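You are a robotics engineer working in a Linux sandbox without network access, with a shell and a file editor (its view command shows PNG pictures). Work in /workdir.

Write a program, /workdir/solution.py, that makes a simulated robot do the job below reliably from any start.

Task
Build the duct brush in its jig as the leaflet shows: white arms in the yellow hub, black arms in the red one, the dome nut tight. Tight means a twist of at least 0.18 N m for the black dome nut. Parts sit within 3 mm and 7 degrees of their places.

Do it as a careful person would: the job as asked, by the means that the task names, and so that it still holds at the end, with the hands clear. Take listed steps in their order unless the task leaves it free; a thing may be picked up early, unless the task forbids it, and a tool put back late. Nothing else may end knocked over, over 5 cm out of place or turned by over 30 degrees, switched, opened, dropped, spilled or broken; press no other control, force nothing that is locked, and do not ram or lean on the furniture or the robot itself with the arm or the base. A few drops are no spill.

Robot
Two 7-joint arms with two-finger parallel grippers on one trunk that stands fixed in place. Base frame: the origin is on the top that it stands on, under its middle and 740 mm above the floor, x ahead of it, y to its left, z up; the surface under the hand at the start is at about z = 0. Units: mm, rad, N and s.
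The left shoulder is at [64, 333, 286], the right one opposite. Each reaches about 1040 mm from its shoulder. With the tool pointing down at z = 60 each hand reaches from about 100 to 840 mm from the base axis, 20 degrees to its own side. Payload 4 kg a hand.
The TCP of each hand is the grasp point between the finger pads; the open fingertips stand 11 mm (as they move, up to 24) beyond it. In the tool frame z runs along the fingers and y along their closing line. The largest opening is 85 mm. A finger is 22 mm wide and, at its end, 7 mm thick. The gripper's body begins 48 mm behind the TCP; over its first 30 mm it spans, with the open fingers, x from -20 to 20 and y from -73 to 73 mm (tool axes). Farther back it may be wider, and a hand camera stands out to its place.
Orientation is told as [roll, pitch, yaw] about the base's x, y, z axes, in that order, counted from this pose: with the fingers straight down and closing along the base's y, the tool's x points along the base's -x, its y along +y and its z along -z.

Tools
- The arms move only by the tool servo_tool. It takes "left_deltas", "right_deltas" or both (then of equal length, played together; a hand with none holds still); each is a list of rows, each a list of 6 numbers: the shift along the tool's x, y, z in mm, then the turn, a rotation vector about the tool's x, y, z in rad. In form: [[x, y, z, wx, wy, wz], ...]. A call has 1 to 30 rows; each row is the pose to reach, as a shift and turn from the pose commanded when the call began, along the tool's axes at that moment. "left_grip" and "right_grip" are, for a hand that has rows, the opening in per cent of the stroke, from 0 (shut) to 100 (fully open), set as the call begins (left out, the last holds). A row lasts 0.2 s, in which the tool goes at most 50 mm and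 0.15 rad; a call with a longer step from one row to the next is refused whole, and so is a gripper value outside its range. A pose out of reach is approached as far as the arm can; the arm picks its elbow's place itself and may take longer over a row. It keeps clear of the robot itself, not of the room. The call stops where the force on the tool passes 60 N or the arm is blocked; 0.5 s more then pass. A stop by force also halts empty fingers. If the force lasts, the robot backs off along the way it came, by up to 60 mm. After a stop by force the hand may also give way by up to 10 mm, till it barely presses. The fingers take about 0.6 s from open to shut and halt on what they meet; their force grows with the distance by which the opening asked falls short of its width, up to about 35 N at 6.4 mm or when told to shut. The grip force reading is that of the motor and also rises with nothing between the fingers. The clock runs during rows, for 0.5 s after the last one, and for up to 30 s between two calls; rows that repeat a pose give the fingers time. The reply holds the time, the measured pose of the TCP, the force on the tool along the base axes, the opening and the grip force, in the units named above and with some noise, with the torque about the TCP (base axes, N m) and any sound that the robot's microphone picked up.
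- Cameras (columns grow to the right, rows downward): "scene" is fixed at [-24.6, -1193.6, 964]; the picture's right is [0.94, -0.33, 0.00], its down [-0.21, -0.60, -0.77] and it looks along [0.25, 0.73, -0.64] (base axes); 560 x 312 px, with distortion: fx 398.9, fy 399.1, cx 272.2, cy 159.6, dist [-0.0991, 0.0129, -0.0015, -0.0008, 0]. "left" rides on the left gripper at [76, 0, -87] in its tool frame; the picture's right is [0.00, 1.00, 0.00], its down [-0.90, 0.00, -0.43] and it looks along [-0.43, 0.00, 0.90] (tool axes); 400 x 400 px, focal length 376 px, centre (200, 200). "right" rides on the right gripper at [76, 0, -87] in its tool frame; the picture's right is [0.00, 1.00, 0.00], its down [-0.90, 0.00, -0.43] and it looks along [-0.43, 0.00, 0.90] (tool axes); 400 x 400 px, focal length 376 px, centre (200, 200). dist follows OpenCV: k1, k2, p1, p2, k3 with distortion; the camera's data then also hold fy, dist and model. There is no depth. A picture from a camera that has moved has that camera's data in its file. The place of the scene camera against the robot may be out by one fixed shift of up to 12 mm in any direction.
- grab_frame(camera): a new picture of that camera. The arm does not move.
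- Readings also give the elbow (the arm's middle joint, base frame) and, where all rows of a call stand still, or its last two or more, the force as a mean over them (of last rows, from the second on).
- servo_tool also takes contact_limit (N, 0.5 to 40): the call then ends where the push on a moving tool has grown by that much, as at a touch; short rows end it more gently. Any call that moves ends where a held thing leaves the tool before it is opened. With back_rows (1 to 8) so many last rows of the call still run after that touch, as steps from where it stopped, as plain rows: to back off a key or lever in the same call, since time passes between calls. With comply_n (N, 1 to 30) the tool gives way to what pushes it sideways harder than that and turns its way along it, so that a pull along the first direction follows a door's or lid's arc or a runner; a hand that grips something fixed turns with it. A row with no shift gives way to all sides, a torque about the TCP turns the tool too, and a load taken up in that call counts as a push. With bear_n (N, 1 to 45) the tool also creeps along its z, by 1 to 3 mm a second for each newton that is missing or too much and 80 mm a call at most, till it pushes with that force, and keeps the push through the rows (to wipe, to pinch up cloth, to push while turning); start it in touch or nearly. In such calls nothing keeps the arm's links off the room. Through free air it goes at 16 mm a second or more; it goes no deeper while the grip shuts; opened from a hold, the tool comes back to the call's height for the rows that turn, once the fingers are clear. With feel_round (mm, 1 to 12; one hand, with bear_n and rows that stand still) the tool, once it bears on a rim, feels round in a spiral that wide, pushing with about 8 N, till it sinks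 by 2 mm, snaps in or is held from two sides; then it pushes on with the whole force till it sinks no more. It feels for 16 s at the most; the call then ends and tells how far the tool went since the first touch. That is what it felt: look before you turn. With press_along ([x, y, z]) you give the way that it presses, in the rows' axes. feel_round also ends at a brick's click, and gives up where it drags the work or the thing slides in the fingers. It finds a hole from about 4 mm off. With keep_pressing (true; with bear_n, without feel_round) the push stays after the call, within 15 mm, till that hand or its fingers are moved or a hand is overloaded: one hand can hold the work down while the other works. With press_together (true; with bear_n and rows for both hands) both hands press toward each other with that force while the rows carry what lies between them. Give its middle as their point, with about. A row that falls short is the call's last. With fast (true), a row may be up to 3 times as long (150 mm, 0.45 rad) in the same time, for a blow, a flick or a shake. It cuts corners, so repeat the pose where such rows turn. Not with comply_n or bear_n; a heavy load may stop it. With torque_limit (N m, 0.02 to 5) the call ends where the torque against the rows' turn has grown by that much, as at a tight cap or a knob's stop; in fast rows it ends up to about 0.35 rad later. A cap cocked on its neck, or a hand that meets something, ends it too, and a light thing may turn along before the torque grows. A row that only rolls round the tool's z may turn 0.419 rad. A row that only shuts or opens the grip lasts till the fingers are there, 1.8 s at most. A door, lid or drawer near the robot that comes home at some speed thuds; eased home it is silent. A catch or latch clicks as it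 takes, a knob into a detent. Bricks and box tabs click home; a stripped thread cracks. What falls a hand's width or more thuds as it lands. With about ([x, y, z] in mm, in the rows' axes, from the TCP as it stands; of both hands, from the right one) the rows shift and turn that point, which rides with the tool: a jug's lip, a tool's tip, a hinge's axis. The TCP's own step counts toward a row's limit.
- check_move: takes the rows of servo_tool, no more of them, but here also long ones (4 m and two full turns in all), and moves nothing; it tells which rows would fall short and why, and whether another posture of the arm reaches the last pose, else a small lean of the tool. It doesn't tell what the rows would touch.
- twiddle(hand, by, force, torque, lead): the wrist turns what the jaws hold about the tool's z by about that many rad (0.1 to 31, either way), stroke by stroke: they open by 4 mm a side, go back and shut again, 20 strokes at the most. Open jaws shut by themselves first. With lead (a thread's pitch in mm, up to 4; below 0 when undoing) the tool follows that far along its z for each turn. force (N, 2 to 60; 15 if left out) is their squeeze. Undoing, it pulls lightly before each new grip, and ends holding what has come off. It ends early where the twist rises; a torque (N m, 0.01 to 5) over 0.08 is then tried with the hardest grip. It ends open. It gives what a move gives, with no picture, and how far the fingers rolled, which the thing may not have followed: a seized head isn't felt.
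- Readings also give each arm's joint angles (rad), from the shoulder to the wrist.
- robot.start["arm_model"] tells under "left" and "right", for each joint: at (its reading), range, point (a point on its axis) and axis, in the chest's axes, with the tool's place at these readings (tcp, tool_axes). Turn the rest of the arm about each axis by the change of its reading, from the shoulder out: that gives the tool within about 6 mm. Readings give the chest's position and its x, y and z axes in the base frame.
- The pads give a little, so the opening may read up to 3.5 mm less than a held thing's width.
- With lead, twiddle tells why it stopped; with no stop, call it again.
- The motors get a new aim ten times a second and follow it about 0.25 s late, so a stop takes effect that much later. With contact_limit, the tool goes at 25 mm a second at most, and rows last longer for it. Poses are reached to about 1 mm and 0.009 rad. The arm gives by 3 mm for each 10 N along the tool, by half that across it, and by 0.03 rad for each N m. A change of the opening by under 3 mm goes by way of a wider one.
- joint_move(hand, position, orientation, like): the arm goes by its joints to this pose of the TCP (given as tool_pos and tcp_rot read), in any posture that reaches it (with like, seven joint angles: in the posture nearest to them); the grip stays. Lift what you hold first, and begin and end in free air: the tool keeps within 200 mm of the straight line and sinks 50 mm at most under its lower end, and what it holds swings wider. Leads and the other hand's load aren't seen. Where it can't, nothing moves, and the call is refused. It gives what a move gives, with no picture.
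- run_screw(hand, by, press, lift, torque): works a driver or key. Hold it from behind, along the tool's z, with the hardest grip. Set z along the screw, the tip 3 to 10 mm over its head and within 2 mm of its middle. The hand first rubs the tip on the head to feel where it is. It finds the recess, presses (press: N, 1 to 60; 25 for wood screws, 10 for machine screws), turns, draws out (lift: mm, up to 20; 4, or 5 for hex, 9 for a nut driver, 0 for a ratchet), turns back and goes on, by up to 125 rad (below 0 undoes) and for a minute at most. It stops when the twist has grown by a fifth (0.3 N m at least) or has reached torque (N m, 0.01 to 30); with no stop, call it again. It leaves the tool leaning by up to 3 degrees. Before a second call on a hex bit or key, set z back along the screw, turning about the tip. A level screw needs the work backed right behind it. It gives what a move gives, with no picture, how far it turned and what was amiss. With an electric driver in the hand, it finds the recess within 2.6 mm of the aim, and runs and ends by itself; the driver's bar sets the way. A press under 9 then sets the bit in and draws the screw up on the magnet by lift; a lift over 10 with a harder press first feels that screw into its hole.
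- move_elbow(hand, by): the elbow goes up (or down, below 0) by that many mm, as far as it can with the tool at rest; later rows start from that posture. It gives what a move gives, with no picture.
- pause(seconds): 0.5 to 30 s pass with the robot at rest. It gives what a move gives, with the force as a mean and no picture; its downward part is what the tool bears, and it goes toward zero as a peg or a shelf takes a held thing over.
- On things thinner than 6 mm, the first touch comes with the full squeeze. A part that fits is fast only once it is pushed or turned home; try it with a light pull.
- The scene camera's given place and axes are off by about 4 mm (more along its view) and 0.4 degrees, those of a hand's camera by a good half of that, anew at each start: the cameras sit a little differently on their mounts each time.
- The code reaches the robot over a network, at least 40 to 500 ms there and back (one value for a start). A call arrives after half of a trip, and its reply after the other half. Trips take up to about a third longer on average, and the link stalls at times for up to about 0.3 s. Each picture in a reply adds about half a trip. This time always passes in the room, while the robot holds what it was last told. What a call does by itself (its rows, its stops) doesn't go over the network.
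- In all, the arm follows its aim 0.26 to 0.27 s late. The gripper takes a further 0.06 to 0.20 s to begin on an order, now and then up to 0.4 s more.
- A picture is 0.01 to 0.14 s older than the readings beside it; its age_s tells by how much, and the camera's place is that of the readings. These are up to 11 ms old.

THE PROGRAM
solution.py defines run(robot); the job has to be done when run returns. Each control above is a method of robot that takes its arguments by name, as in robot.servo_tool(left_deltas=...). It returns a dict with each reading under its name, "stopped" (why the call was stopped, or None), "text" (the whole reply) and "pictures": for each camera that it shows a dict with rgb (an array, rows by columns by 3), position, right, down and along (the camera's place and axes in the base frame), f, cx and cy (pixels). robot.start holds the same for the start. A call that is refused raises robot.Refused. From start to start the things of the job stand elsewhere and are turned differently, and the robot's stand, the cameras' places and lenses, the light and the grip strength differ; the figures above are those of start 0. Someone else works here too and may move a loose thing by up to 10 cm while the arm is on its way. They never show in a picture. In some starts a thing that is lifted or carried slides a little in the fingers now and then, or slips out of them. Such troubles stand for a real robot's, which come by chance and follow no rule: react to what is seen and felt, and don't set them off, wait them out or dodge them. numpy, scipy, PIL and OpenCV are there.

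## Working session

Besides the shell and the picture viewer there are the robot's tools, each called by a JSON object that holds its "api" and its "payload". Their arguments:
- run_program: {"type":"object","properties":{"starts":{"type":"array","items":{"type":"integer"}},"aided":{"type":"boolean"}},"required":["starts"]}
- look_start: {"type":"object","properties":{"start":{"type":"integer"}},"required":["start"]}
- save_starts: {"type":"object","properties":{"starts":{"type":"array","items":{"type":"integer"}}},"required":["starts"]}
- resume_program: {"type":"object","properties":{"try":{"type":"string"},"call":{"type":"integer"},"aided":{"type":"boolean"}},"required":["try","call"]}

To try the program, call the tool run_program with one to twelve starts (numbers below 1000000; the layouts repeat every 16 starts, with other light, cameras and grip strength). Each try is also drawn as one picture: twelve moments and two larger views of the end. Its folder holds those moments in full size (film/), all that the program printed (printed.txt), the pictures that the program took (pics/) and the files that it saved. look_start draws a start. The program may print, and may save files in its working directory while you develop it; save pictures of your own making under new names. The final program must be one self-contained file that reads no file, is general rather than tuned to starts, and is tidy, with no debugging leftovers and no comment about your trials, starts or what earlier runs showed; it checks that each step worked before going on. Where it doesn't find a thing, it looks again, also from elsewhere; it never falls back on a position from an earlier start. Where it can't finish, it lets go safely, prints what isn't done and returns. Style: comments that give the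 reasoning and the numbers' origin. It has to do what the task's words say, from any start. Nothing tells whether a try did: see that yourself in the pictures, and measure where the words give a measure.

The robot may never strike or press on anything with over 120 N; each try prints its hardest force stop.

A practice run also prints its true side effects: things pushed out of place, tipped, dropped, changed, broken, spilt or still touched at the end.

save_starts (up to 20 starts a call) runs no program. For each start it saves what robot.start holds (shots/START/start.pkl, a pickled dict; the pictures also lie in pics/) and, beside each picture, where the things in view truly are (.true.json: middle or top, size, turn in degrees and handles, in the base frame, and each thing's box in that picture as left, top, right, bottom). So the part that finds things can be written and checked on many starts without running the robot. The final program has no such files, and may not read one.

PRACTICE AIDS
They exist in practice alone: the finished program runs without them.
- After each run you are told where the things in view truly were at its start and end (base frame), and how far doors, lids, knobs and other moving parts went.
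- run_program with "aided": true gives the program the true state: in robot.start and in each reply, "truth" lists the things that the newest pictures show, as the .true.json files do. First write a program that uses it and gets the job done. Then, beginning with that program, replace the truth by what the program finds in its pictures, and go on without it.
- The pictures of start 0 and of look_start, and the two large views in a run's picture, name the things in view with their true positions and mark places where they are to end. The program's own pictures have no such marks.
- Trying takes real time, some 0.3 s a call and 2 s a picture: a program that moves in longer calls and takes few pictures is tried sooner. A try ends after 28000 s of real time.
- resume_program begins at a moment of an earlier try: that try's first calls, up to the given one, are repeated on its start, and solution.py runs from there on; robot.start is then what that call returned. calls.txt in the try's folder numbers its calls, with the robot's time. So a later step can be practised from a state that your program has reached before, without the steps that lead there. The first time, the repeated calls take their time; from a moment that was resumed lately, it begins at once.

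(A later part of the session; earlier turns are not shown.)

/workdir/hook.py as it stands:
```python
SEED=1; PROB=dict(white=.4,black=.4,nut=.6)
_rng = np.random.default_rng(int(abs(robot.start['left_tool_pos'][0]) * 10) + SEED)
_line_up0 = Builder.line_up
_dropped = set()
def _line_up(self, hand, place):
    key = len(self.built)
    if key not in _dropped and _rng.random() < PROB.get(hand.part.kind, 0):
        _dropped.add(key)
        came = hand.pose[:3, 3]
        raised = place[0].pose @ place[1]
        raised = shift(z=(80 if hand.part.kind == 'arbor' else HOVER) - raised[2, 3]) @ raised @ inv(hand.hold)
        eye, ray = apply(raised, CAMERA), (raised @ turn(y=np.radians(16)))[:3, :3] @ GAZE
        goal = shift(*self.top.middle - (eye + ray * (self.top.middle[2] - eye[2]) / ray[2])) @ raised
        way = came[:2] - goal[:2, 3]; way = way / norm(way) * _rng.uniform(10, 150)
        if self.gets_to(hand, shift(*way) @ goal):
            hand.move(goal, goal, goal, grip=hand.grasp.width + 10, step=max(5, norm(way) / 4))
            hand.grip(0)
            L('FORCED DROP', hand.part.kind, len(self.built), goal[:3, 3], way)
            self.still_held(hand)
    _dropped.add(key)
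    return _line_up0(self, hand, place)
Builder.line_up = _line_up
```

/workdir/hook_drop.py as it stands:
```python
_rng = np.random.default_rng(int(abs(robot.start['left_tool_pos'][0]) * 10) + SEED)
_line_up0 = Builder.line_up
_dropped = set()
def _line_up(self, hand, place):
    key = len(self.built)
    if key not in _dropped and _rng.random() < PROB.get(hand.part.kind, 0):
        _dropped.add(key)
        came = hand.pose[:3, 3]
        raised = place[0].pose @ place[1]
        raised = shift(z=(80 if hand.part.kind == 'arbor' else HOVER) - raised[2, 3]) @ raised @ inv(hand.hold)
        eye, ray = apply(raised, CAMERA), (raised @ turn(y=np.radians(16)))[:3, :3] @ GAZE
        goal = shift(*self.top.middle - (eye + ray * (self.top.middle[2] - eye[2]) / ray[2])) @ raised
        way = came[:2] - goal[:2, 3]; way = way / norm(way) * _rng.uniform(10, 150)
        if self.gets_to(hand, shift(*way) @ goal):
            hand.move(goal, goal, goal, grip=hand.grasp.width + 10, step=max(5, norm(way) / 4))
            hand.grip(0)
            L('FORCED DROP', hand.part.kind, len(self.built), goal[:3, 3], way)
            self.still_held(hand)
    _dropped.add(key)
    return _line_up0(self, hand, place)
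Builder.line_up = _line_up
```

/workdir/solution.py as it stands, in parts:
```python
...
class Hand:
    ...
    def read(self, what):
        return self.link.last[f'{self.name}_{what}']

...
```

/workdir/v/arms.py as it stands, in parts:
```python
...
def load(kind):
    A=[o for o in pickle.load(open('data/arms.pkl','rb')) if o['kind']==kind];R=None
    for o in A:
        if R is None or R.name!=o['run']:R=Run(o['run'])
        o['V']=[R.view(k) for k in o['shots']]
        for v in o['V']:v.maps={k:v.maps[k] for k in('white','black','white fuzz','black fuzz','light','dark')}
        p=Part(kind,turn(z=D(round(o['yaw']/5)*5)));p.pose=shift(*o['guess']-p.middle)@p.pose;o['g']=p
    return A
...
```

{"api": "run_program", "payload": {"starts": [4,10,11,15,3,12], "aided": true}}

```text
start 4: the program crashed; ended at 0 s after 0 calls; force stops 0; side effects: none; picture: runs/018_start4/film.png
truly, at the start (base frame, mm): round jig middle [396.0, -178.0, 21.0], turned -88.0 degrees; hexagon arbor middle [538.0, 317.0, 11.0], turned 153.0 degrees; yellow hub middle [312.0, 110.0, 23.0], turned -175.0 degrees; white brush arm middle [344.0, 318.0, 15.0], turned 126.0 degrees; white brush arm middle [188.0, 93.0, 17.0], turned -180.0 degrees; white brush arm middle [127.0, 12.0, 15.0], turned -160.0 degrees; white brush arm middle [411.0, 145.0, 24.0], turned 94.0 degrees; white brush arm middle [566.0, 127.0, 16.0], turned -15.0 degrees; white brush arm middle [218.0, -56.0, 15.0], turned -82.0 degrees; red hub middle [303.0, -559.0, 23.0], turned -72.0 degrees; black brush arm middle [300.0, -385.0, 24.0], turned -90.0 degrees; black brush arm middle [344.0, -385.0, 24.0], turned -90.0 degrees; black brush arm middle [187.0, -398.0, 15.0],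 turned -120.0 degrees; black brush arm middle [334.0, -286.0, 15.0], turned 15.0 degrees; black brush arm middle [442.0, -328.0, 24.0], turned 76.0 degrees; grey cover disc middle [426.0, -513.0, 18.0], turned -90.0 degrees
truly, at the end (base frame, mm): round jig middle [396.0, -178.0, 21.0], turned -88.0 degrees; hexagon arbor middle [538.0, 317.0, 11.0], turned 153.0 degrees; yellow hub middle [312.0, 110.0, 23.0], turned -175.0 degrees; white brush arm middle [344.0, 318.0, 15.0], turned 126.0 degrees; white brush arm middle [188.0, 93.0, 17.0], turned -180.0 degrees; white brush arm middle [127.0, 12.0, 15.0], turned -160.0 degrees; white brush arm middle [411.0, 145.0, 24.0], turned 94.0 degrees; white brush arm middle [566.0, 127.0, 16.0], turned -15.0 degrees; white brush arm middle [218.0, -56.0, 15.0], turned -82.0 degrees; red hub middle [303.0, -559.0, 23.0], turned -72.0 degrees; black brush arm middle [300.0, -385.0, 24.0], turned -90.0 degrees; black brush arm middle [344.0, -385.0, 24.0], turned -90.0 degrees; black brush arm middle [187.0, -398.0, 15.0], turned -120.0 degrees; black brush arm middle [334.0, -286.0, 15.0], turned 15.0 degrees; black brush arm middle [442.0, -328.0, 24.0], turned 76.0 degrees; grey cover disc middle [426.0, -513.0, 18.0], turned -90.0 degrees
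Traceback (most recent call last):
  File "solution.py", line 2081, in run
    if _os.path.exists('/workdir/hook.py'): exec(open('/workdir/hook.py').read(), globals())
                                            ~~~~^^^^^^^^^^^^^^^^^^^^^^^^^^^^^^^^^^^^^^^^^^^^
  File "<string>", line 2, in <module>
NameError: name 'robot' is not defined

start 10: the program crashed; ended at 0 s after 0 calls; force stops 0; side effects: none; picture: runs/018_start10/film.png
truly, at the start (base frame, mm): round jig middle [397.0, 39.0, 21.0], turned -85.0 degrees; hexagon arbor middle [387.0, 378.0, 67.0], turned -161.0 degrees; yellow hub middle [216.0, 419.0, 22.0], turned 109.0 degrees; white brush arm middle [210.0, -10.0, 15.0], turned -107.0 degrees; white brush arm middle [256.0, 131.0, 15.0], turned -37.0 degrees; white brush arm middle [419.0, 176.0, 15.0], turned -13.0 degrees; white brush arm middle [185.0, 234.0, 15.0], turned 61.0 degrees; white brush arm middle [489.0, 259.0, 20.0], turned -164.0 degrees; white brush arm middle [359.0, 492.0, 15.0], turned 180.0 degrees; red hub middle [262.0, -358.0, 23.0], turned -108.0 degrees; black brush arm middle [256.0, -216.0, 24.0], turned 80.0 degrees; black brush arm middle [344.0, -185.0, 24.0], turned -90.0 degrees; black brush arm middle [388.0, -185.0, 24.0], turned -90.0 degrees; black brush arm middle [432.0, -185.0, 24.0], turned -90.0 degrees; black brush arm middle [476.0, -185.0, 24.0], turned -90.0 degrees; grey cover disc middle [423.0, -377.0, 16.0], turned -114.0 degrees
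truly, at the end (base frame, mm): round jig middle [397.0, 39.0, 21.0], turned -85.0 degrees; hexagon arbor middle [387.0, 378.0, 67.0], turned -161.0 degrees; yellow hub middle [216.0, 419.0, 22.0], turned 109.0 degrees; white brush arm middle [210.0, -10.0, 15.0], turned -107.0 degrees; white brush arm middle [256.0, 131.0, 15.0], turned -37.0 degrees; white brush arm middle [419.0, 176.0, 15.0], turned -13.0 degrees; white brush arm middle [185.0, 234.0, 15.0], turned 61.0 degrees; white brush arm middle [489.0, 259.0, 20.0], turned -164.0 degrees; white brush arm middle [359.0, 492.0, 15.0], turned 180.0 degrees; red hub middle [262.0, -358.0, 23.0], turned -108.0 degrees; black brush arm middle [256.0, -216.0, 24.0], turned 80.0 degrees; black brush arm middle [344.0, -185.0, 24.0], turned -90.0 degrees; black brush arm middle [388.0, -185.0, 24.0], turned -90.0 degrees; black brush arm middle [432.0, -185.0, 24.0], turned -90.0 degrees; black brush arm middle [476.0, -185.0, 24.0], turned -90.0 degrees; grey cover disc middle [423.0, -377.0, 16.0], turned -114.0 degrees
Traceback (most recent call last):
  File "solution.py", line 2081, in run
    if _os.path.exists('/workdir/hook.py'): exec(open('/workdir/hook.py').read(), globals())
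                                            ~~~~^^^^^^^^^^^^^^^^^^^^^^^^^^^^^^^^^^^^^^^^^^^^
  File "<string>", line 2, in <module>
NameError: name 'robot' is not defined

start 11: the program crashed; ended at 0 s after 0 calls; force stops 0; side effects: none; picture: runs/018_start11/film.png
truly, at the start (base frame, mm): round jig middle [288.0, 13.0, 21.0], turned -100.0 degrees; hexagon arbor middle [350.0, 120.0, 58.0], turned 95.0 degrees; yellow hub middle [284.0, 343.0, 23.0], turned -90.0 degrees; white brush arm middle [173.0, 350.0, 15.0], turned 114.0 degrees; white brush arm middle [399.0, 457.0, 15.0], turned 83.0 degrees; white brush arm middle [609.0, 204.0, 15.0], turned 0.0 degrees; white brush arm middle [338.0, 254.0, 24.0], turned -14.0 degrees; white brush arm middle [543.0, 353.0, 15.0], turned 75.0 degrees; white brush arm middle [466.0, 81.0, 15.0], turned 112.0 degrees; red hub middle [211.0, -353.0, 21.0], turned 100.0 degrees; black brush arm middle [256.0, -235.0, 24.0], turned -90.0 degrees; black brush arm middle [324.0, -247.0, 24.0], turned 61.0 degrees; black brush arm middle [430.0, -126.0, 15.0], turned -23.0 degrees; black brush arm middle [432.0, -235.0, 24.0], turned -90.0 degrees; black brush arm middle [476.0, -235.0, 24.0], turned -90.0 degrees; grey cover disc middle [416.0, -382.0, 18.0], turned 144.0 degrees
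truly, at the end (base frame, mm): round jig middle [288.0, 13.0, 21.0], turned -100.0 degrees; hexagon arbor middle [350.0, 120.0, 58.0], turned 95.0 degrees; yellow hub middle [284.0, 343.0, 23.0], turned -90.0 degrees; white brush arm middle [173.0, 350.0, 15.0], turned 114.0 degrees; white brush arm middle [399.0, 457.0, 15.0], turned 83.0 degrees; white brush arm middle [609.0, 204.0, 15.0], turned 0.0 degrees; white brush arm middle [338.0, 254.0, 24.0], turned -14.0 degrees; white brush arm middle [543.0, 353.0, 15.0], turned 75.0 degrees; white brush arm middle [466.0, 81.0, 15.0], turned 112.0 degrees; red hub middle [211.0, -353.0, 21.0], turned 100.0 degrees; black brush arm middle [256.0, -235.0, 24.0], turned -90.0 degrees; black brush arm middle [324.0, -247.0, 24.0], turned 61.0 degrees; black brush arm middle [430.0, -126.0, 15.0], turned -23.0 degrees; black brush arm middle [432.0, -235.0, 24.0], turned -90.0 degrees; black brush arm middle [476.0, -235.0, 24.0], turned -90.0 degrees; grey cover disc middle [416.0, -382.0, 18.0], turned 144.0 degrees
Traceback (most recent call last):
  File "solution.py", line 2081, in run
    if _os.path.exists('/workdir/hook.py'): exec(open('/workdir/hook.py').read(), globals())
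                                            ~~~~^^^^^^^^^^^^^^^^^^^^^^^^^^^^^^^^^^^^^^^^^^^^
  File "<string>", line 2, in <module>
NameError: name 'robot' is not defined

start 15: the program crashed; ended at 0 s after 0 calls; force stops 0; side effects: none; picture: runs/018_start15/film.png
truly, at the start (base frame, mm): round jig middle [409.0, -122.0, 21.0], turned 109.0 degrees; hexagon arbor middle [370.0, 291.0, 58.0], turned 68.0 degrees; yellow hub middle [193.0, 133.0, 20.0], turned -176.0 degrees; white brush arm middle [184.0, 44.0, 17.0], turned 174.0 degrees; white brush arm middle [478.0, 312.0, 15.0], turned 95.0 degrees; white brush arm middle [255.0, -189.0, 15.0], turned 50.0 degrees; white brush arm middle [515.0, 125.0, 17.0], turned 117.0 degrees; white brush arm middle [432.0, 90.0, 24.0], turned 117.0 degrees; white brush arm middle [225.0, -75.0, 15.0], turned 112.0 degrees; red hub middle [284.0, -513.0, 23.0], turned -90.0 degrees; black brush arm middle [280.0, -279.0, 15.0], turned -156.0 degrees; black brush arm middle [270.0, -390.0, 24.0], turned 46.0 degrees; black brush arm middle [149.0, -520.0, 15.0], turned -164.0 degrees; black brush arm middle [386.0, -362.0, 24.0], turned 90.0 degrees; black brush arm middle [432.0, -385.0, 24.0], turned -90.0 degrees; black brush arm middle [445.0, -274.0, 15.0], turned -167.0 degrees
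truly, at the end (base frame, mm): round jig middle [409.0, -122.0, 21.0], turned 109.0 degrees; hexagon arbor middle [370.0, 291.0, 58.0], turned 68.0 degrees; yellow hub middle [193.0, 133.0, 20.0], turned -176.0 degrees; white brush arm middle [184.0, 44.0, 17.0], turned 174.0 degrees; white brush arm middle [478.0, 312.0, 15.0], turned 95.0 degrees; white brush arm middle [255.0, -189.0, 15.0], turned 50.0 degrees; white brush arm middle [515.0, 125.0, 17.0], turned 117.0 degrees; white brush arm middle [432.0, 90.0, 24.0], turned 117.0 degrees; white brush arm middle [225.0, -75.0, 15.0], turned 112.0 degrees; red hub middle [284.0, -513.0, 23.0], turned -90.0 degrees; black brush arm middle [280.0, -279.0, 15.0], turned -156.0 degrees; black brush arm middle [270.0, -390.0, 24.0], turned 46.0 degrees; black brush arm middle [149.0, -520.0, 15.0], turned -164.0 degrees; black brush arm middle [386.0, -362.0, 24.0], turned 90.0 degrees; black brush arm middle [432.0, -385.0, 24.0], turned -90.0 degrees; black brush arm middle [445.0, -274.0, 15.0], turned -167.0 degrees
Traceback (most recent call last):
  File "solution.py", line 2081, in run
    if _os.path.exists('/workdir/hook.py'): exec(open('/workdir/hook.py').read(), globals())
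                                            ~~~~^^^^^^^^^^^^^^^^^^^^^^^^^^^^^^^^^^^^^^^^^^^^
  File "<string>", line 2, in <module>
NameError: name 'robot' is not defined

start 3: the program crashed; ended at 0 s after 0 calls; force stops 0; side effects: none; picture: runs/018_start3/film.png
truly, at the start (base frame, mm): round jig middle [356.0, -160.0, 21.0], turned -90.0 degrees; hexagon arbor middle [460.0, 238.0, 67.0], turned 71.0 degrees; yellow hub middle [219.0, 155.0, 22.0], turned 179.0 degrees; white brush arm middle [139.0, 41.0, 15.0], turned 136.0 degrees; white brush arm middle [204.0, -133.0, 15.0], turned 112.0 degrees; white brush arm middle [299.0, 52.0, 24.0], turned -152.0 degrees; white brush arm middle [309.0, 289.0, 15.0], turned 54.0 degrees; white brush arm middle [492.0, 48.0, 20.0], turned 179.0 degrees; white brush arm middle [519.0, 131.0, 24.0], turned 22.0 degrees; red hub middle [218.0, -614.0, 19.0], turned -24.0 degrees; black brush arm middle [204.0, -378.0, 17.0], turned -4.0 degrees; black brush arm middle [311.0, -415.0, 24.0], turned -13.0 degrees; black brush arm middle [219.0, -482.0, 24.0], turned -170.0 degrees; black brush arm middle [448.0, -448.0, 24.0], turned 105.0 degrees; black brush arm middle [454.0, -109.0, 15.0], turned 80.0 degrees; grey cover disc middle [423.0, -572.0, 18.0], turned 129.0 degrees
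truly, at the end (base frame, mm): round jig middle [356.0, -160.0, 21.0], turned -90.0 degrees; hexagon arbor middle [460.0, 238.0, 67.0], turned 71.0 degrees; yellow hub middle [219.0, 155.0, 22.0], turned 179.0 degrees; white brush arm middle [139.0, 41.0, 15.0], turned 136.0 degrees; white brush arm middle [204.0, -133.0, 15.0], turned 112.0 degrees; white brush arm middle [299.0, 52.0, 24.0], turned -152.0 degrees; white brush arm middle [309.0, 289.0, 15.0], turned 54.0 degrees; white brush arm middle [492.0, 48.0, 20.0], turned 179.0 degrees; white brush arm middle [519.0, 131.0, 24.0], turned 22.0 degrees; red hub middle [218.0, -614.0, 19.0], turned -24.0 degrees; black brush arm middle [204.0, -378.0, 17.0], turned -4.0 degrees; black brush arm middle [311.0, -415.0, 24.0], turned -13.0 degrees; black brush arm middle [219.0, -482.0, 24.0], turned -170.0 degrees; black brush arm middle [448.0, -448.0, 24.0], turned 105.0 degrees; black brush arm middle [454.0, -109.0, 15.0], turned 80.0 degrees; grey cover disc middle [423.0, -572.0, 18.0], turned 129.0 degrees
Traceback (most recent call last):
  File "solution.py", line 2081, in run
    if _os.path.exists('/workdir/hook.py'): exec(open('/workdir/hook.py').read(), globals())
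                                            ~~~~^^^^^^^^^^^^^^^^^^^^^^^^^^^^^^^^^^^^^^^^^^^^
  File "<string>", line 2, in <module>
NameError: name 'robot' is not defined

start 12: the program crashed; ended at 0 s after 0 calls; force stops 0; side effects: none; picture: runs/018_start12/film.png
truly, at the start (base frame, mm): round jig middle [356.0, -160.0, 21.0], turned -90.0 degrees; hexagon arbor middle [142.0, 24.0, 58.0], turned -60.0 degrees; yellow hub middle [463.0, 258.0, 21.0], turned -169.0 degrees; white brush arm middle [298.0, 56.0, 24.0], turned -150.0 degrees; white brush arm middle [557.0, 131.0, 15.0], turned 44.0 degrees; white brush arm middle [213.0, -71.0, 15.0], turned -122.0 degrees; white brush arm middle [171.0, 182.0, 16.0], turned -165.0 degrees; white brush arm middle [277.0, 314.0, 15.0], turned 115.0 degrees; white brush arm middle [424.0, 105.0, 24.0], turned -7.0 degrees; red hub middle [206.0, -513.0, 21.0], turned 162.0 degrees; black brush arm middle [317.0, -390.0, 24.0], turned 100.0 degrees; black brush arm middle [241.0, -269.0, 15.0], turned -21.0 degrees; black brush arm middle [388.0, -385.0, 24.0], turned -90.0 degrees; black brush arm middle [483.0, -151.0, 15.0], turned -84.0 degrees; black brush arm middle [276.0, -634.0, 15.0], turned -141.0 degrees; grey cover disc middle [426.0, -587.0, 15.0], turned 55.0 degrees
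truly, at the end (base frame, mm): round jig middle [356.0, -160.0, 21.0], turned -90.0 degrees; hexagon arbor middle [142.0, 24.0, 58.0], turned -60.0 degrees; yellow hub middle [463.0, 258.0, 21.0], turned -169.0 degrees; white brush arm middle [298.0, 56.0, 24.0], turned -150.0 degrees; white brush arm middle [557.0, 131.0, 15.0], turned 44.0 degrees; white brush arm middle [213.0, -71.0, 15.0], turned -122.0 degrees; white brush arm middle [171.0, 182.0, 16.0], turned -165.0 degrees; white brush arm middle [277.0, 314.0, 15.0], turned 115.0 degrees; white brush arm middle [424.0, 105.0, 24.0], turned -7.0 degrees; red hub middle [206.0, -513.0, 21.0], turned 162.0 degrees; black brush arm middle [317.0, -390.0, 24.0], turned 100.0 degrees; black brush arm middle [241.0, -269.0, 15.0], turned -21.0 degrees; black brush arm middle [388.0, -385.0, 24.0], turned -90.0 degrees; black brush arm middle [483.0, -151.0, 15.0], turned -84.0 degrees; black brush arm middle [276.0, -634.0, 15.0], turned -141.0 degrees; grey cover disc middle [426.0, -587.0, 15.0], turned 55.0 degrees
Traceback (most recent call last):
  File "solution.py", line 2081, in run
    if _os.path.exists('/workdir/hook.py'): exec(open('/workdir/hook.py').read(), globals())
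                                            ~~~~^^^^^^^^^^^^^^^^^^^^^^^^^^^^^^^^^^^^^^^^^^^^
  File "<string>", line 2, in <module>
NameError: name 'robot' is not defined
```

```bash
cd /workdir && sed -i "s/robot.start\[/_S['start'][/" hook_drop.py && (echo "SEED=1; PROB=dict(white=.4,black=.4,nut=.6)"; cat hook_drop.py) > hook.py; rm -rf runs/018_*/pics; python - <<'E'
import os,pickle
os.chdir('/tmp')
g={'__name__':'x'};exec(open('/workdir/solution.py').read(),g)
g['_S']['start']=pickle.load(open('/workdir/shots/0/start.pkl','rb'));exec(open('/workdir/hook.py').read(),g);print('ok')
E
```

```text
ok
```

{"api": "run_program", "payload": {"starts": [4,10,11,15,3,12], "aided": true}}

```text
start 4: the program ran to its end; ended at 2001 s after 764 calls; force stops 0; side effects: none; picture: runs/019_start4/film.png
truly, at the start (base frame, mm): round jig middle [396.0, -178.0, 21.0], turned -88.0 degrees; hexagon arbor middle [538.0, 317.0, 11.0], turned 153.0 degrees; yellow hub middle [312.0, 110.0, 23.0], turned -175.0 degrees; white brush arm middle [344.0, 318.0, 15.0], turned 126.0 degrees; white brush arm middle [188.0, 93.0, 17.0], turned -180.0 degrees; white brush arm middle [127.0, 12.0, 15.0], turned -160.0 degrees; white brush arm middle [411.0, 145.0, 24.0], turned 94.0 degrees; white brush arm middle [566.0, 127.0, 16.0], turned -15.0 degrees; white brush arm middle [218.0, -56.0, 15.0], turned -82.0 degrees; red hub middle [303.0, -559.0, 23.0], turned -72.0 degrees; black brush arm middle [300.0, -385.0, 24.0], turned -90.0 degrees; black brush arm middle [344.0, -385.0, 24.0], turned -90.0 degrees; black brush arm middle [187.0, -398.0, 15.0], turned -120.0 degrees; black brush arm middle [334.0, -286.0, 15.0], turned 15.0 degrees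; black brush arm middle [442.0, -328.0, 24.0], turned 76.0 degrees; grey cover disc middle [426.0, -513.0, 18.0], turned -90.0 degrees
truly, at the end (base frame, mm): round jig middle [381.0, -178.0, 21.0], turned -87.0 degrees; hexagon arbor middle [381.0, -178.0, 77.0], turned 151.0 degrees; yellow hub middle [380.0, -178.0, 61.0], turned 150.0 degrees; white brush arm middle [380.0, -254.0, 66.0], turned -90.0 degrees; white brush arm middle [315.0, -140.0, 66.0], turned 150.0 degrees; white brush arm middle [381.0, -102.0, 66.0], turned 90.0 degrees; white brush arm middle [446.0, -217.0, 66.0], turned -31.0 degrees; white brush arm middle [336.0, -182.0, 77.0], turned -149.0 degrees; white brush arm middle [447.0, -141.0, 66.0], turned 29.0 degrees; red hub middle [303.0, -559.0, 23.0], turned -72.0 degrees; black brush arm middle [235.0, -201.0, 15.0], turned 48.0 degrees; black brush arm middle [439.0, 80.0, 24.0], turned -151.0 degrees; black brush arm middle [339.0, 82.0, 24.0], turned -150.0 degrees; black brush arm middle [187.0, -398.0, 15.0], turned -120.0 degrees; black brush arm middle [200.0, -140.0, 15.0], turned 60.0 degrees; black brush arm middle [442.0, -328.0, 24.0], turned 76.0 degrees
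A step did not work: the white arm has slipped out of the fingers.
A step did not work: no hand can get at the white arm.
A step did not work: the fingers shut to 0 mm on the white arm.
A step did not work: the white arm has slipped out of the fingers.
A step did not work: the fingers shut to 0 mm on the white arm.
A step did not work: no hand can get at the white arm.
A step did not work: the white arm is not where it was.
A step did not work: the fingers shut to 0 mm on the white arm.
A step did not work: the white arm has slipped out of the fingers.
A step did not work: no hand can get at the white arm.
A step did not work: no hand can get at the white arm.
A step did not work: no hand can get at the white arm.
A step did not work: the white arm is not where it was.
A step did not work: the white arm does not lie free.
A step did not work: no hand can get at the white arm.
A step did not work: the white arm is not where it was.
A step did not work: no hand can get at the white arm.
A step did not work: no hand can get at the white arm.
A step did not work: the fingers shut to 0 mm on the white arm.
A step did not work: no hand can get at the white arm.
A step did not work: no hand can get at the white arm.
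Not done, as 8 tries did not get past this: white arm, red hub, black arm, black arm, black arm, black arm, black arm, black arm, cover disc, dome nut
time 2001 calls 764 shots 225 cpu 179 elbow-wall 83

start 10: the program ran to its end; ended at 925 s after 381 calls; force stops 0; side effects: none; picture: runs/019_start10/film.png
truly, at the start (base frame, mm): round jig middle [397.0, 39.0, 21.0], turned -85.0 degrees; hexagon arbor middle [387.0, 378.0, 67.0], turned -161.0 degrees; yellow hub middle [216.0, 419.0, 22.0], turned 109.0 degrees; white brush arm middle [210.0, -10.0, 15.0], turned -107.0 degrees; white brush arm middle [256.0, 131.0, 15.0], turned -37.0 degrees; white brush arm middle [419.0, 176.0, 15.0], turned -13.0 degrees; white brush arm middle [185.0, 234.0, 15.0], turned 61.0 degrees; white brush arm middle [489.0, 259.0, 20.0], turned -164.0 degrees; white brush arm middle [359.0, 492.0, 15.0], turned 180.0 degrees; red hub middle [262.0, -358.0, 23.0], turned -108.0 degrees; black brush arm middle [256.0, -216.0, 24.0], turned 80.0 degrees; black brush arm middle [344.0, -185.0, 24.0], turned -90.0 degrees; black brush arm middle [388.0, -185.0, 24.0], turned -90.0 degrees; black brush arm middle [432.0, -185.0, 24.0], turned -90.0 degrees; black brush arm middle [476.0, -185.0, 24.0], turned -90.0 degrees; grey cover disc middle [423.0, -377.0, 16.0], turned -114.0 degrees
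truly, at the end (base frame, mm): round jig middle [381.0, 39.0, 21.0], turned -84.0 degrees; hexagon arbor middle [381.0, 39.0, 77.0], turned 154.0 degrees; yellow hub middle [381.0, 39.0, 61.0], turned 92.0 degrees; white brush arm middle [210.0, -10.0, 15.0], turned -107.0 degrees; white brush arm middle [256.0, 131.0, 15.0], turned -37.0 degrees; white brush arm middle [351.0, 156.0, 48.0], turned 114.0 degrees; white brush arm middle [185.0, 234.0, 15.0], turned 61.0 degrees; white brush arm middle [359.0, 492.0, 15.0], turned 180.0 degrees; red hub middle [262.0, -358.0, 23.0], turned -108.0 degrees; black brush arm middle [256.0, -216.0, 24.0], turned 80.0 degrees; black brush arm middle [160.0, -140.0, 15.0], turned 179.0 degrees; black brush arm middle [344.0, -185.0, 24.0], turned -90.0 degrees; black brush arm middle [388.0, -185.0, 24.0], turned -90.0 degrees; black brush arm middle [432.0, -185.0, 24.0], turned -90.0 degrees; black brush arm middle [460.0, -320.0, 25.0], turned -90.0 degrees; grey cover disc middle [423.0, -377.0, 16.0], turned -114.0 degrees
A step did not work: the white arm has slipped out of the fingers.
A step did not work: the fingers shut to 0 mm on the white arm.
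A step did not work: the white arm is not where it was.
A step did not work: no hand can get at the white arm.
A step did not work: no hand can get at the white arm.
A step did not work: no hand can get at the white arm.
A step did not work: the white arm is not where it was.
A step did not work: no hand can get at the white arm.
Not done, as 8 tries did not get past this: white arm, white arm, white arm, white arm, white arm, white arm, red hub, black arm, black arm, black arm, black arm, black arm, black arm, cover disc, dome nut
time 925 calls 381 shots 132 cpu 95 elbow-wall 230

start 11: the program ran to its end; ended at 3081 s after 1417 calls; force stops 0; side effects: none; picture: runs/019_start11/film.png
truly, at the start (base frame, mm): round jig middle [288.0, 13.0, 21.0], turned -100.0 degrees; hexagon arbor middle [350.0, 120.0, 58.0], turned 95.0 degrees; yellow hub middle [284.0, 343.0, 23.0], turned -90.0 degrees; white brush arm middle [173.0, 350.0, 15.0], turned 114.0 degrees; white brush arm middle [399.0, 457.0, 15.0], turned 83.0 degrees; white brush arm middle [609.0, 204.0, 15.0], turned 0.0 degrees; white brush arm middle [338.0, 254.0, 24.0], turned -14.0 degrees; white brush arm middle [543.0, 353.0, 15.0], turned 75.0 degrees; white brush arm middle [466.0, 81.0, 15.0], turned 112.0 degrees; red hub middle [211.0, -353.0, 21.0], turned 100.0 degrees; black brush arm middle [256.0, -235.0, 24.0], turned -90.0 degrees; black brush arm middle [324.0, -247.0, 24.0], turned 61.0 degrees; black brush arm middle [430.0, -126.0, 15.0], turned -23.0 degrees; black brush arm middle [432.0, -235.0, 24.0], turned -90.0 degrees; black brush arm middle [476.0, -235.0, 24.0], turned -90.0 degrees; grey cover disc middle [416.0, -382.0, 18.0], turned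 144.0 degrees
truly, at the end (base frame, mm): round jig middle [288.0, 13.0, 21.0], turned -100.0 degrees; hexagon arbor middle [288.0, 13.0, 77.0], turned 79.0 degrees; yellow hub middle [288.0, 13.0, 61.0], turned -161.0 degrees; white brush arm middle [231.0, 62.0, 66.0], turned 139.0 degrees; white brush arm middle [274.0, -61.0, 66.0], turned -100.0 degrees; white brush arm middle [303.0, 87.0, 66.0], turned 79.0 degrees; white brush arm middle [360.0, 38.0, 66.0], turned 19.0 degrees; white brush arm middle [346.0, -36.0, 66.0], turned -41.0 degrees; white brush arm middle [217.0, -12.0, 66.0], turned -160.0 degrees; red hub middle [288.0, 13.0, 90.0], turned -40.0 degrees; black brush arm middle [314.0, -58.0, 94.0], turned -69.0 degrees; black brush arm middle [239.0, -45.0, 94.0], turned -130.0 degrees; black brush arm middle [263.0, 85.0, 94.0], turned 108.0 degrees; black brush arm middle [337.0, 71.0, 94.0], turned 49.0 degrees; black brush arm middle [363.0, 0.0, 94.0], turned -10.0 degrees; black brush arm middle [213.0, 26.0, 94.0], turned 170.0 degrees
A step did not work: the white arm has slipped out of the fingers.
A step did not work: the white arm has slipped out of the fingers.
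A step did not work: the black arm has slipped out of the fingers.
A step did not work: the fingers shut to 0 mm on the black arm.
A step did not work: no hand can get at the black arm.
A step did not work: the black arm is not where it was.
A step did not work: the dome nut has slipped out of the fingers.
A step did not work: no hand can get at the dome nut.
A step did not work: no hand can get at the dome nut.
A step did not work: the dome nut is not where it was.
A step did not work: no hand can get at the dome nut.
The brush is built and its nut is tight.
time 3081 calls 1417 shots 334 cpu 223 elbow-wall 125

start 15: the program ran to its end; ended at 1802 s after 725 calls; force stops 0; side effects: none; picture: runs/019_start15/film.png
truly, at the start (base frame, mm): round jig middle [409.0, -122.0, 21.0], turned 109.0 degrees; hexagon arbor middle [370.0, 291.0, 58.0], turned 68.0 degrees; yellow hub middle [193.0, 133.0, 20.0], turned -176.0 degrees; white brush arm middle [184.0, 44.0, 17.0], turned 174.0 degrees; white brush arm middle [478.0, 312.0, 15.0], turned 95.0 degrees; white brush arm middle [255.0, -189.0, 15.0], turned 50.0 degrees; white brush arm middle [515.0, 125.0, 17.0], turned 117.0 degrees; white brush arm middle [432.0, 90.0, 24.0], turned 117.0 degrees; white brush arm middle [225.0, -75.0, 15.0], turned 112.0 degrees; red hub middle [284.0, -513.0, 23.0], turned -90.0 degrees; black brush arm middle [280.0, -279.0, 15.0], turned -156.0 degrees; black brush arm middle [270.0, -390.0, 24.0], turned 46.0 degrees; black brush arm middle [149.0, -520.0, 15.0], turned -164.0 degrees; black brush arm middle [386.0, -362.0, 24.0], turned 90.0 degrees; black brush arm middle [432.0, -385.0, 24.0], turned -90.0 degrees; black brush arm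 middle [445.0, -274.0, 15.0], turned -167.0 degrees
truly, at the end (base frame, mm): round jig middle [381.0, -120.0, 21.0], turned 110.0 degrees; hexagon arbor middle [381.0, -120.0, 77.0], turned 47.0 degrees; yellow hub middle [381.0, -120.0, 61.0], turned 105.0 degrees; white brush arm middle [361.0, -47.0, 66.0], turned 106.0 degrees; white brush arm middle [478.0, 312.0, 15.0], turned 95.0 degrees; white brush arm middle [308.0, -100.0, 66.0], turned 163.0 degrees; white brush arm middle [462.0, 53.0, 57.0], turned -71.0 degrees; white brush arm middle [454.0, -140.0, 66.0], turned -15.0 degrees; white brush arm middle [400.0, -194.0, 66.0], turned -75.0 degrees; red hub middle [284.0, -513.0, 23.0], turned -90.0 degrees; black brush arm middle [280.0, -279.0, 15.0], turned -156.0 degrees; black brush arm middle [270.0, -390.0, 24.0], turned 46.0 degrees; black brush arm middle [149.0, -520.0, 15.0], turned -164.0 degrees; black brush arm middle [386.0, -362.0, 24.0], turned 90.0 degrees; black brush arm middle [432.0, -385.0, 24.0], turned -90.0 degrees; black brush arm middle [578.0, 61.0, 15.0], turned -150.0 degrees
A step did not work: the white arm has slipped out of the fingers.
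A step did not work: no hand can get at the white arm.
A step did not work: the white arm is not where it was.
A step did not work: the white arm has slipped out of the fingers.
A step did not work: no hand can get at the white arm.
A step did not work: no hand can get at the white arm.
A step did not work: the white arm is not where it was.
A step did not work: the fingers met something 6 mm short of the white arm.
A step did not work: the white arm has slipped out of the fingers.
A step did not work: no hand can get at the white arm.
A step did not work: no hand can get at the white arm.
A step did not work: the white arm is not where it was.
A step did not work: no hand can get at the white arm.
A step did not work: the white arm is not where it was.
A step did not work: no hand can get at the white arm.
A step did not work: no hand can get at the white arm.
Not done, as 8 tries did not get past this: white arm, white arm, red hub, black arm, black arm, black arm, black arm, black arm, black arm, cover disc, dome nut
time 1802 calls 725 shots 226 cpu 175 elbow-wall 81

start 3: the program ran to its end; ended at 3213 s after 1166 calls; force stops 0; side effects: none; picture: runs/019_start3/film.png
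truly, at the start (base frame, mm): round jig middle [356.0, -160.0, 21.0], turned -90.0 degrees; hexagon arbor middle [460.0, 238.0, 67.0], turned 71.0 degrees; yellow hub middle [219.0, 155.0, 22.0], turned 179.0 degrees; white brush arm middle [139.0, 41.0, 15.0], turned 136.0 degrees; white brush arm middle [204.0, -133.0, 15.0], turned 112.0 degrees; white brush arm middle [299.0, 52.0, 24.0], turned -152.0 degrees; white brush arm middle [309.0, 289.0, 15.0], turned 54.0 degrees; white brush arm middle [492.0, 48.0, 20.0], turned 179.0 degrees; white brush arm middle [519.0, 131.0, 24.0], turned 22.0 degrees; red hub middle [218.0, -614.0, 19.0], turned -24.0 degrees; black brush arm middle [204.0, -378.0, 17.0], turned -4.0 degrees; black brush arm middle [311.0, -415.0, 24.0], turned -13.0 degrees; black brush arm middle [219.0, -482.0, 24.0], turned -170.0 degrees; black brush arm middle [448.0, -448.0, 24.0], turned 105.0 degrees; black brush arm middle [454.0, -109.0, 15.0], turned 80.0 degrees; grey cover disc middle [423.0, -572.0, 18.0], turned 129.0 degrees
truly, at the end (base frame, mm): round jig middle [356.0, -160.0, 21.0], turned -90.0 degrees; yellow hub middle [356.0, -160.0, 61.0], turned -153.0 degrees; white brush arm middle [360.0, -84.0, 66.0], turned 87.0 degrees; white brush arm middle [292.0, -119.0, 66.0], turned 149.0 degrees; white brush arm middle [423.0, -125.0, 66.0], turned 27.0 degrees; white brush arm middle [420.0, -201.0, 66.0], turned -32.0 degrees; white brush arm middle [289.0, -195.0, 66.0], turned -152.0 degrees; white brush arm middle [352.0, -236.0, 66.0], turned -94.0 degrees; red hub middle [356.0, -160.0, 90.0], turned 27.0 degrees; black brush arm middle [280.0, -156.0, 94.0], turned 177.0 degrees; black brush arm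 middle [322.0, -92.0, 94.0], turned 117.0 degrees; black brush arm middle [391.0, -228.0, 94.0], turned -63.0 degrees; black brush arm middle [315.0, -224.0, 94.0], turned -123.0 degrees; black brush arm middle [397.0, -96.0, 94.0], turned 57.0 degrees; black brush arm middle [432.0, -164.0, 94.0], turned -3.0 degrees; grey cover disc middle [357.0, -159.0, 112.0], turned -146.0 degrees
A step did not work: the right hand was stopped: stopped in row 12 (right hand): the held thing left the tool; the commanded pose is now the measured one.
A step did not work: the white arm has slipped out of the fingers.
A step did not work: the left hand was stopped: stopped in row 2 (left hand): the held thing left the tool; the commanded pose is now the measured one.
A step did not work: no hand can get at the white arm.
A step did not work: the white arm does not sit in the fingers as it should.
A step did not work: the white arm has slipped out of the fingers.
A step did not work: no hand can get at the white arm.
A step did not work: the fingers shut to 0 mm on the white arm.
A step did not work: no hand can get at the white arm.
A step did not work: no hand can get at the white arm.
A step did not work: no hand can get at the white arm.
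A step did not work: the white arm is not where it was.
A step did not work: the white arm has slipped out of the fingers.
A step did not work: no hand can get at the white arm.
A step did not work: no hand can get at the white arm.
A step did not work: the white arm is not where it was.
A step did not work: the white arm has slipped out of the fingers.
A step did not work: no hand can get at the white arm.
A step did not work: the white arm is not where it was.
A step did not work: the black arm has slipped out of the fingers.
A step did not work: the black arm has slipped out of the fingers.
The brush is built and its nut is tight.
time 3213 calls 1166 shots 313 cpu 243 elbow-wall 84

start 12: the program ran to its end; ended at 1152 s after 410 calls; force stops 0; side effects: none; picture: runs/019_start12/film.png
truly, at the start (base frame, mm): round jig middle [356.0, -160.0, 21.0], turned -90.0 degrees; hexagon arbor middle [142.0, 24.0, 58.0], turned -60.0 degrees; yellow hub middle [463.0, 258.0, 21.0], turned -169.0 degrees; white brush arm middle [298.0, 56.0, 24.0], turned -150.0 degrees; white brush arm middle [557.0, 131.0, 15.0], turned 44.0 degrees; white brush arm middle [213.0, -71.0, 15.0], turned -122.0 degrees; white brush arm middle [171.0, 182.0, 16.0], turned -165.0 degrees; white brush arm middle [277.0, 314.0, 15.0], turned 115.0 degrees; white brush arm middle [424.0, 105.0, 24.0], turned -7.0 degrees; red hub middle [206.0, -513.0, 21.0], turned 162.0 degrees; black brush arm middle [317.0, -390.0, 24.0], turned 100.0 degrees; black brush arm middle [241.0, -269.0, 15.0], turned -21.0 degrees; black brush arm middle [388.0, -385.0, 24.0], turned -90.0 degrees; black brush arm middle [483.0, -151.0, 15.0], turned -84.0 degrees; black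 brush arm middle [276.0, -634.0, 15.0], turned -141.0 degrees; grey cover disc middle [426.0, -587.0, 15.0], turned 55.0 degrees
truly, at the end (base frame, mm): round jig middle [356.0, -160.0, 21.0], turned -90.0 degrees; hexagon arbor middle [356.0, -160.0, 77.0], turned -90.0 degrees; yellow hub middle [356.0, -160.0, 61.0], turned 92.0 degrees; white brush arm middle [423.0, -196.0, 66.0], turned -28.0 degrees; white brush arm middle [352.0, -84.0, 66.0], turned 94.0 degrees; white brush arm middle [421.0, -121.0, 66.0], turned 31.0 degrees; white brush arm middle [358.0, -236.0, 66.0], turned -88.0 degrees; white brush arm middle [192.0, -151.0, 15.0], turned 27.0 degrees; white brush arm middle [289.0, -125.0, 66.0], turned 152.0 degrees; red hub middle [206.0, -513.0, 21.0], turned 162.0 degrees; black brush arm middle [377.0, -518.0, 24.0], turned 86.0 degrees; black brush arm middle [178.0, -378.0, 15.0], turned -72.0 degrees; black brush arm middle [241.0, -269.0, 15.0], turned -21.0 degrees; black brush arm middle [388.0, -385.0, 24.0], turned -90.0 degrees; black brush arm middle [301.0, 160.0, 24.0], turned -59.0 degrees; black brush arm middle [276.0, -634.0, 15.0], turned -141.0 degrees
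A step did not work: the white arm has slipped out of the fingers.
A step did not work: the white arm has slipped out of the fingers.
A step did not work: no hand can get at the white arm.
A step did not work: no hand can get at the white arm.
A step did not work: no hand can get at the white arm.
A step did not work: no hand can get at the white arm.
A step did not work: no hand can get at the white arm.
A step did not work: no hand can get at the white arm.
A step did not work: the white arm is not where it was.
Not done, as 8 tries did not get past this: white arm, red hub, black arm, black arm, black arm, black arm, black arm, black arm, cover disc, dome nut
time 1152 calls 410 shots 116 cpu 94 elbow-wall 90
```

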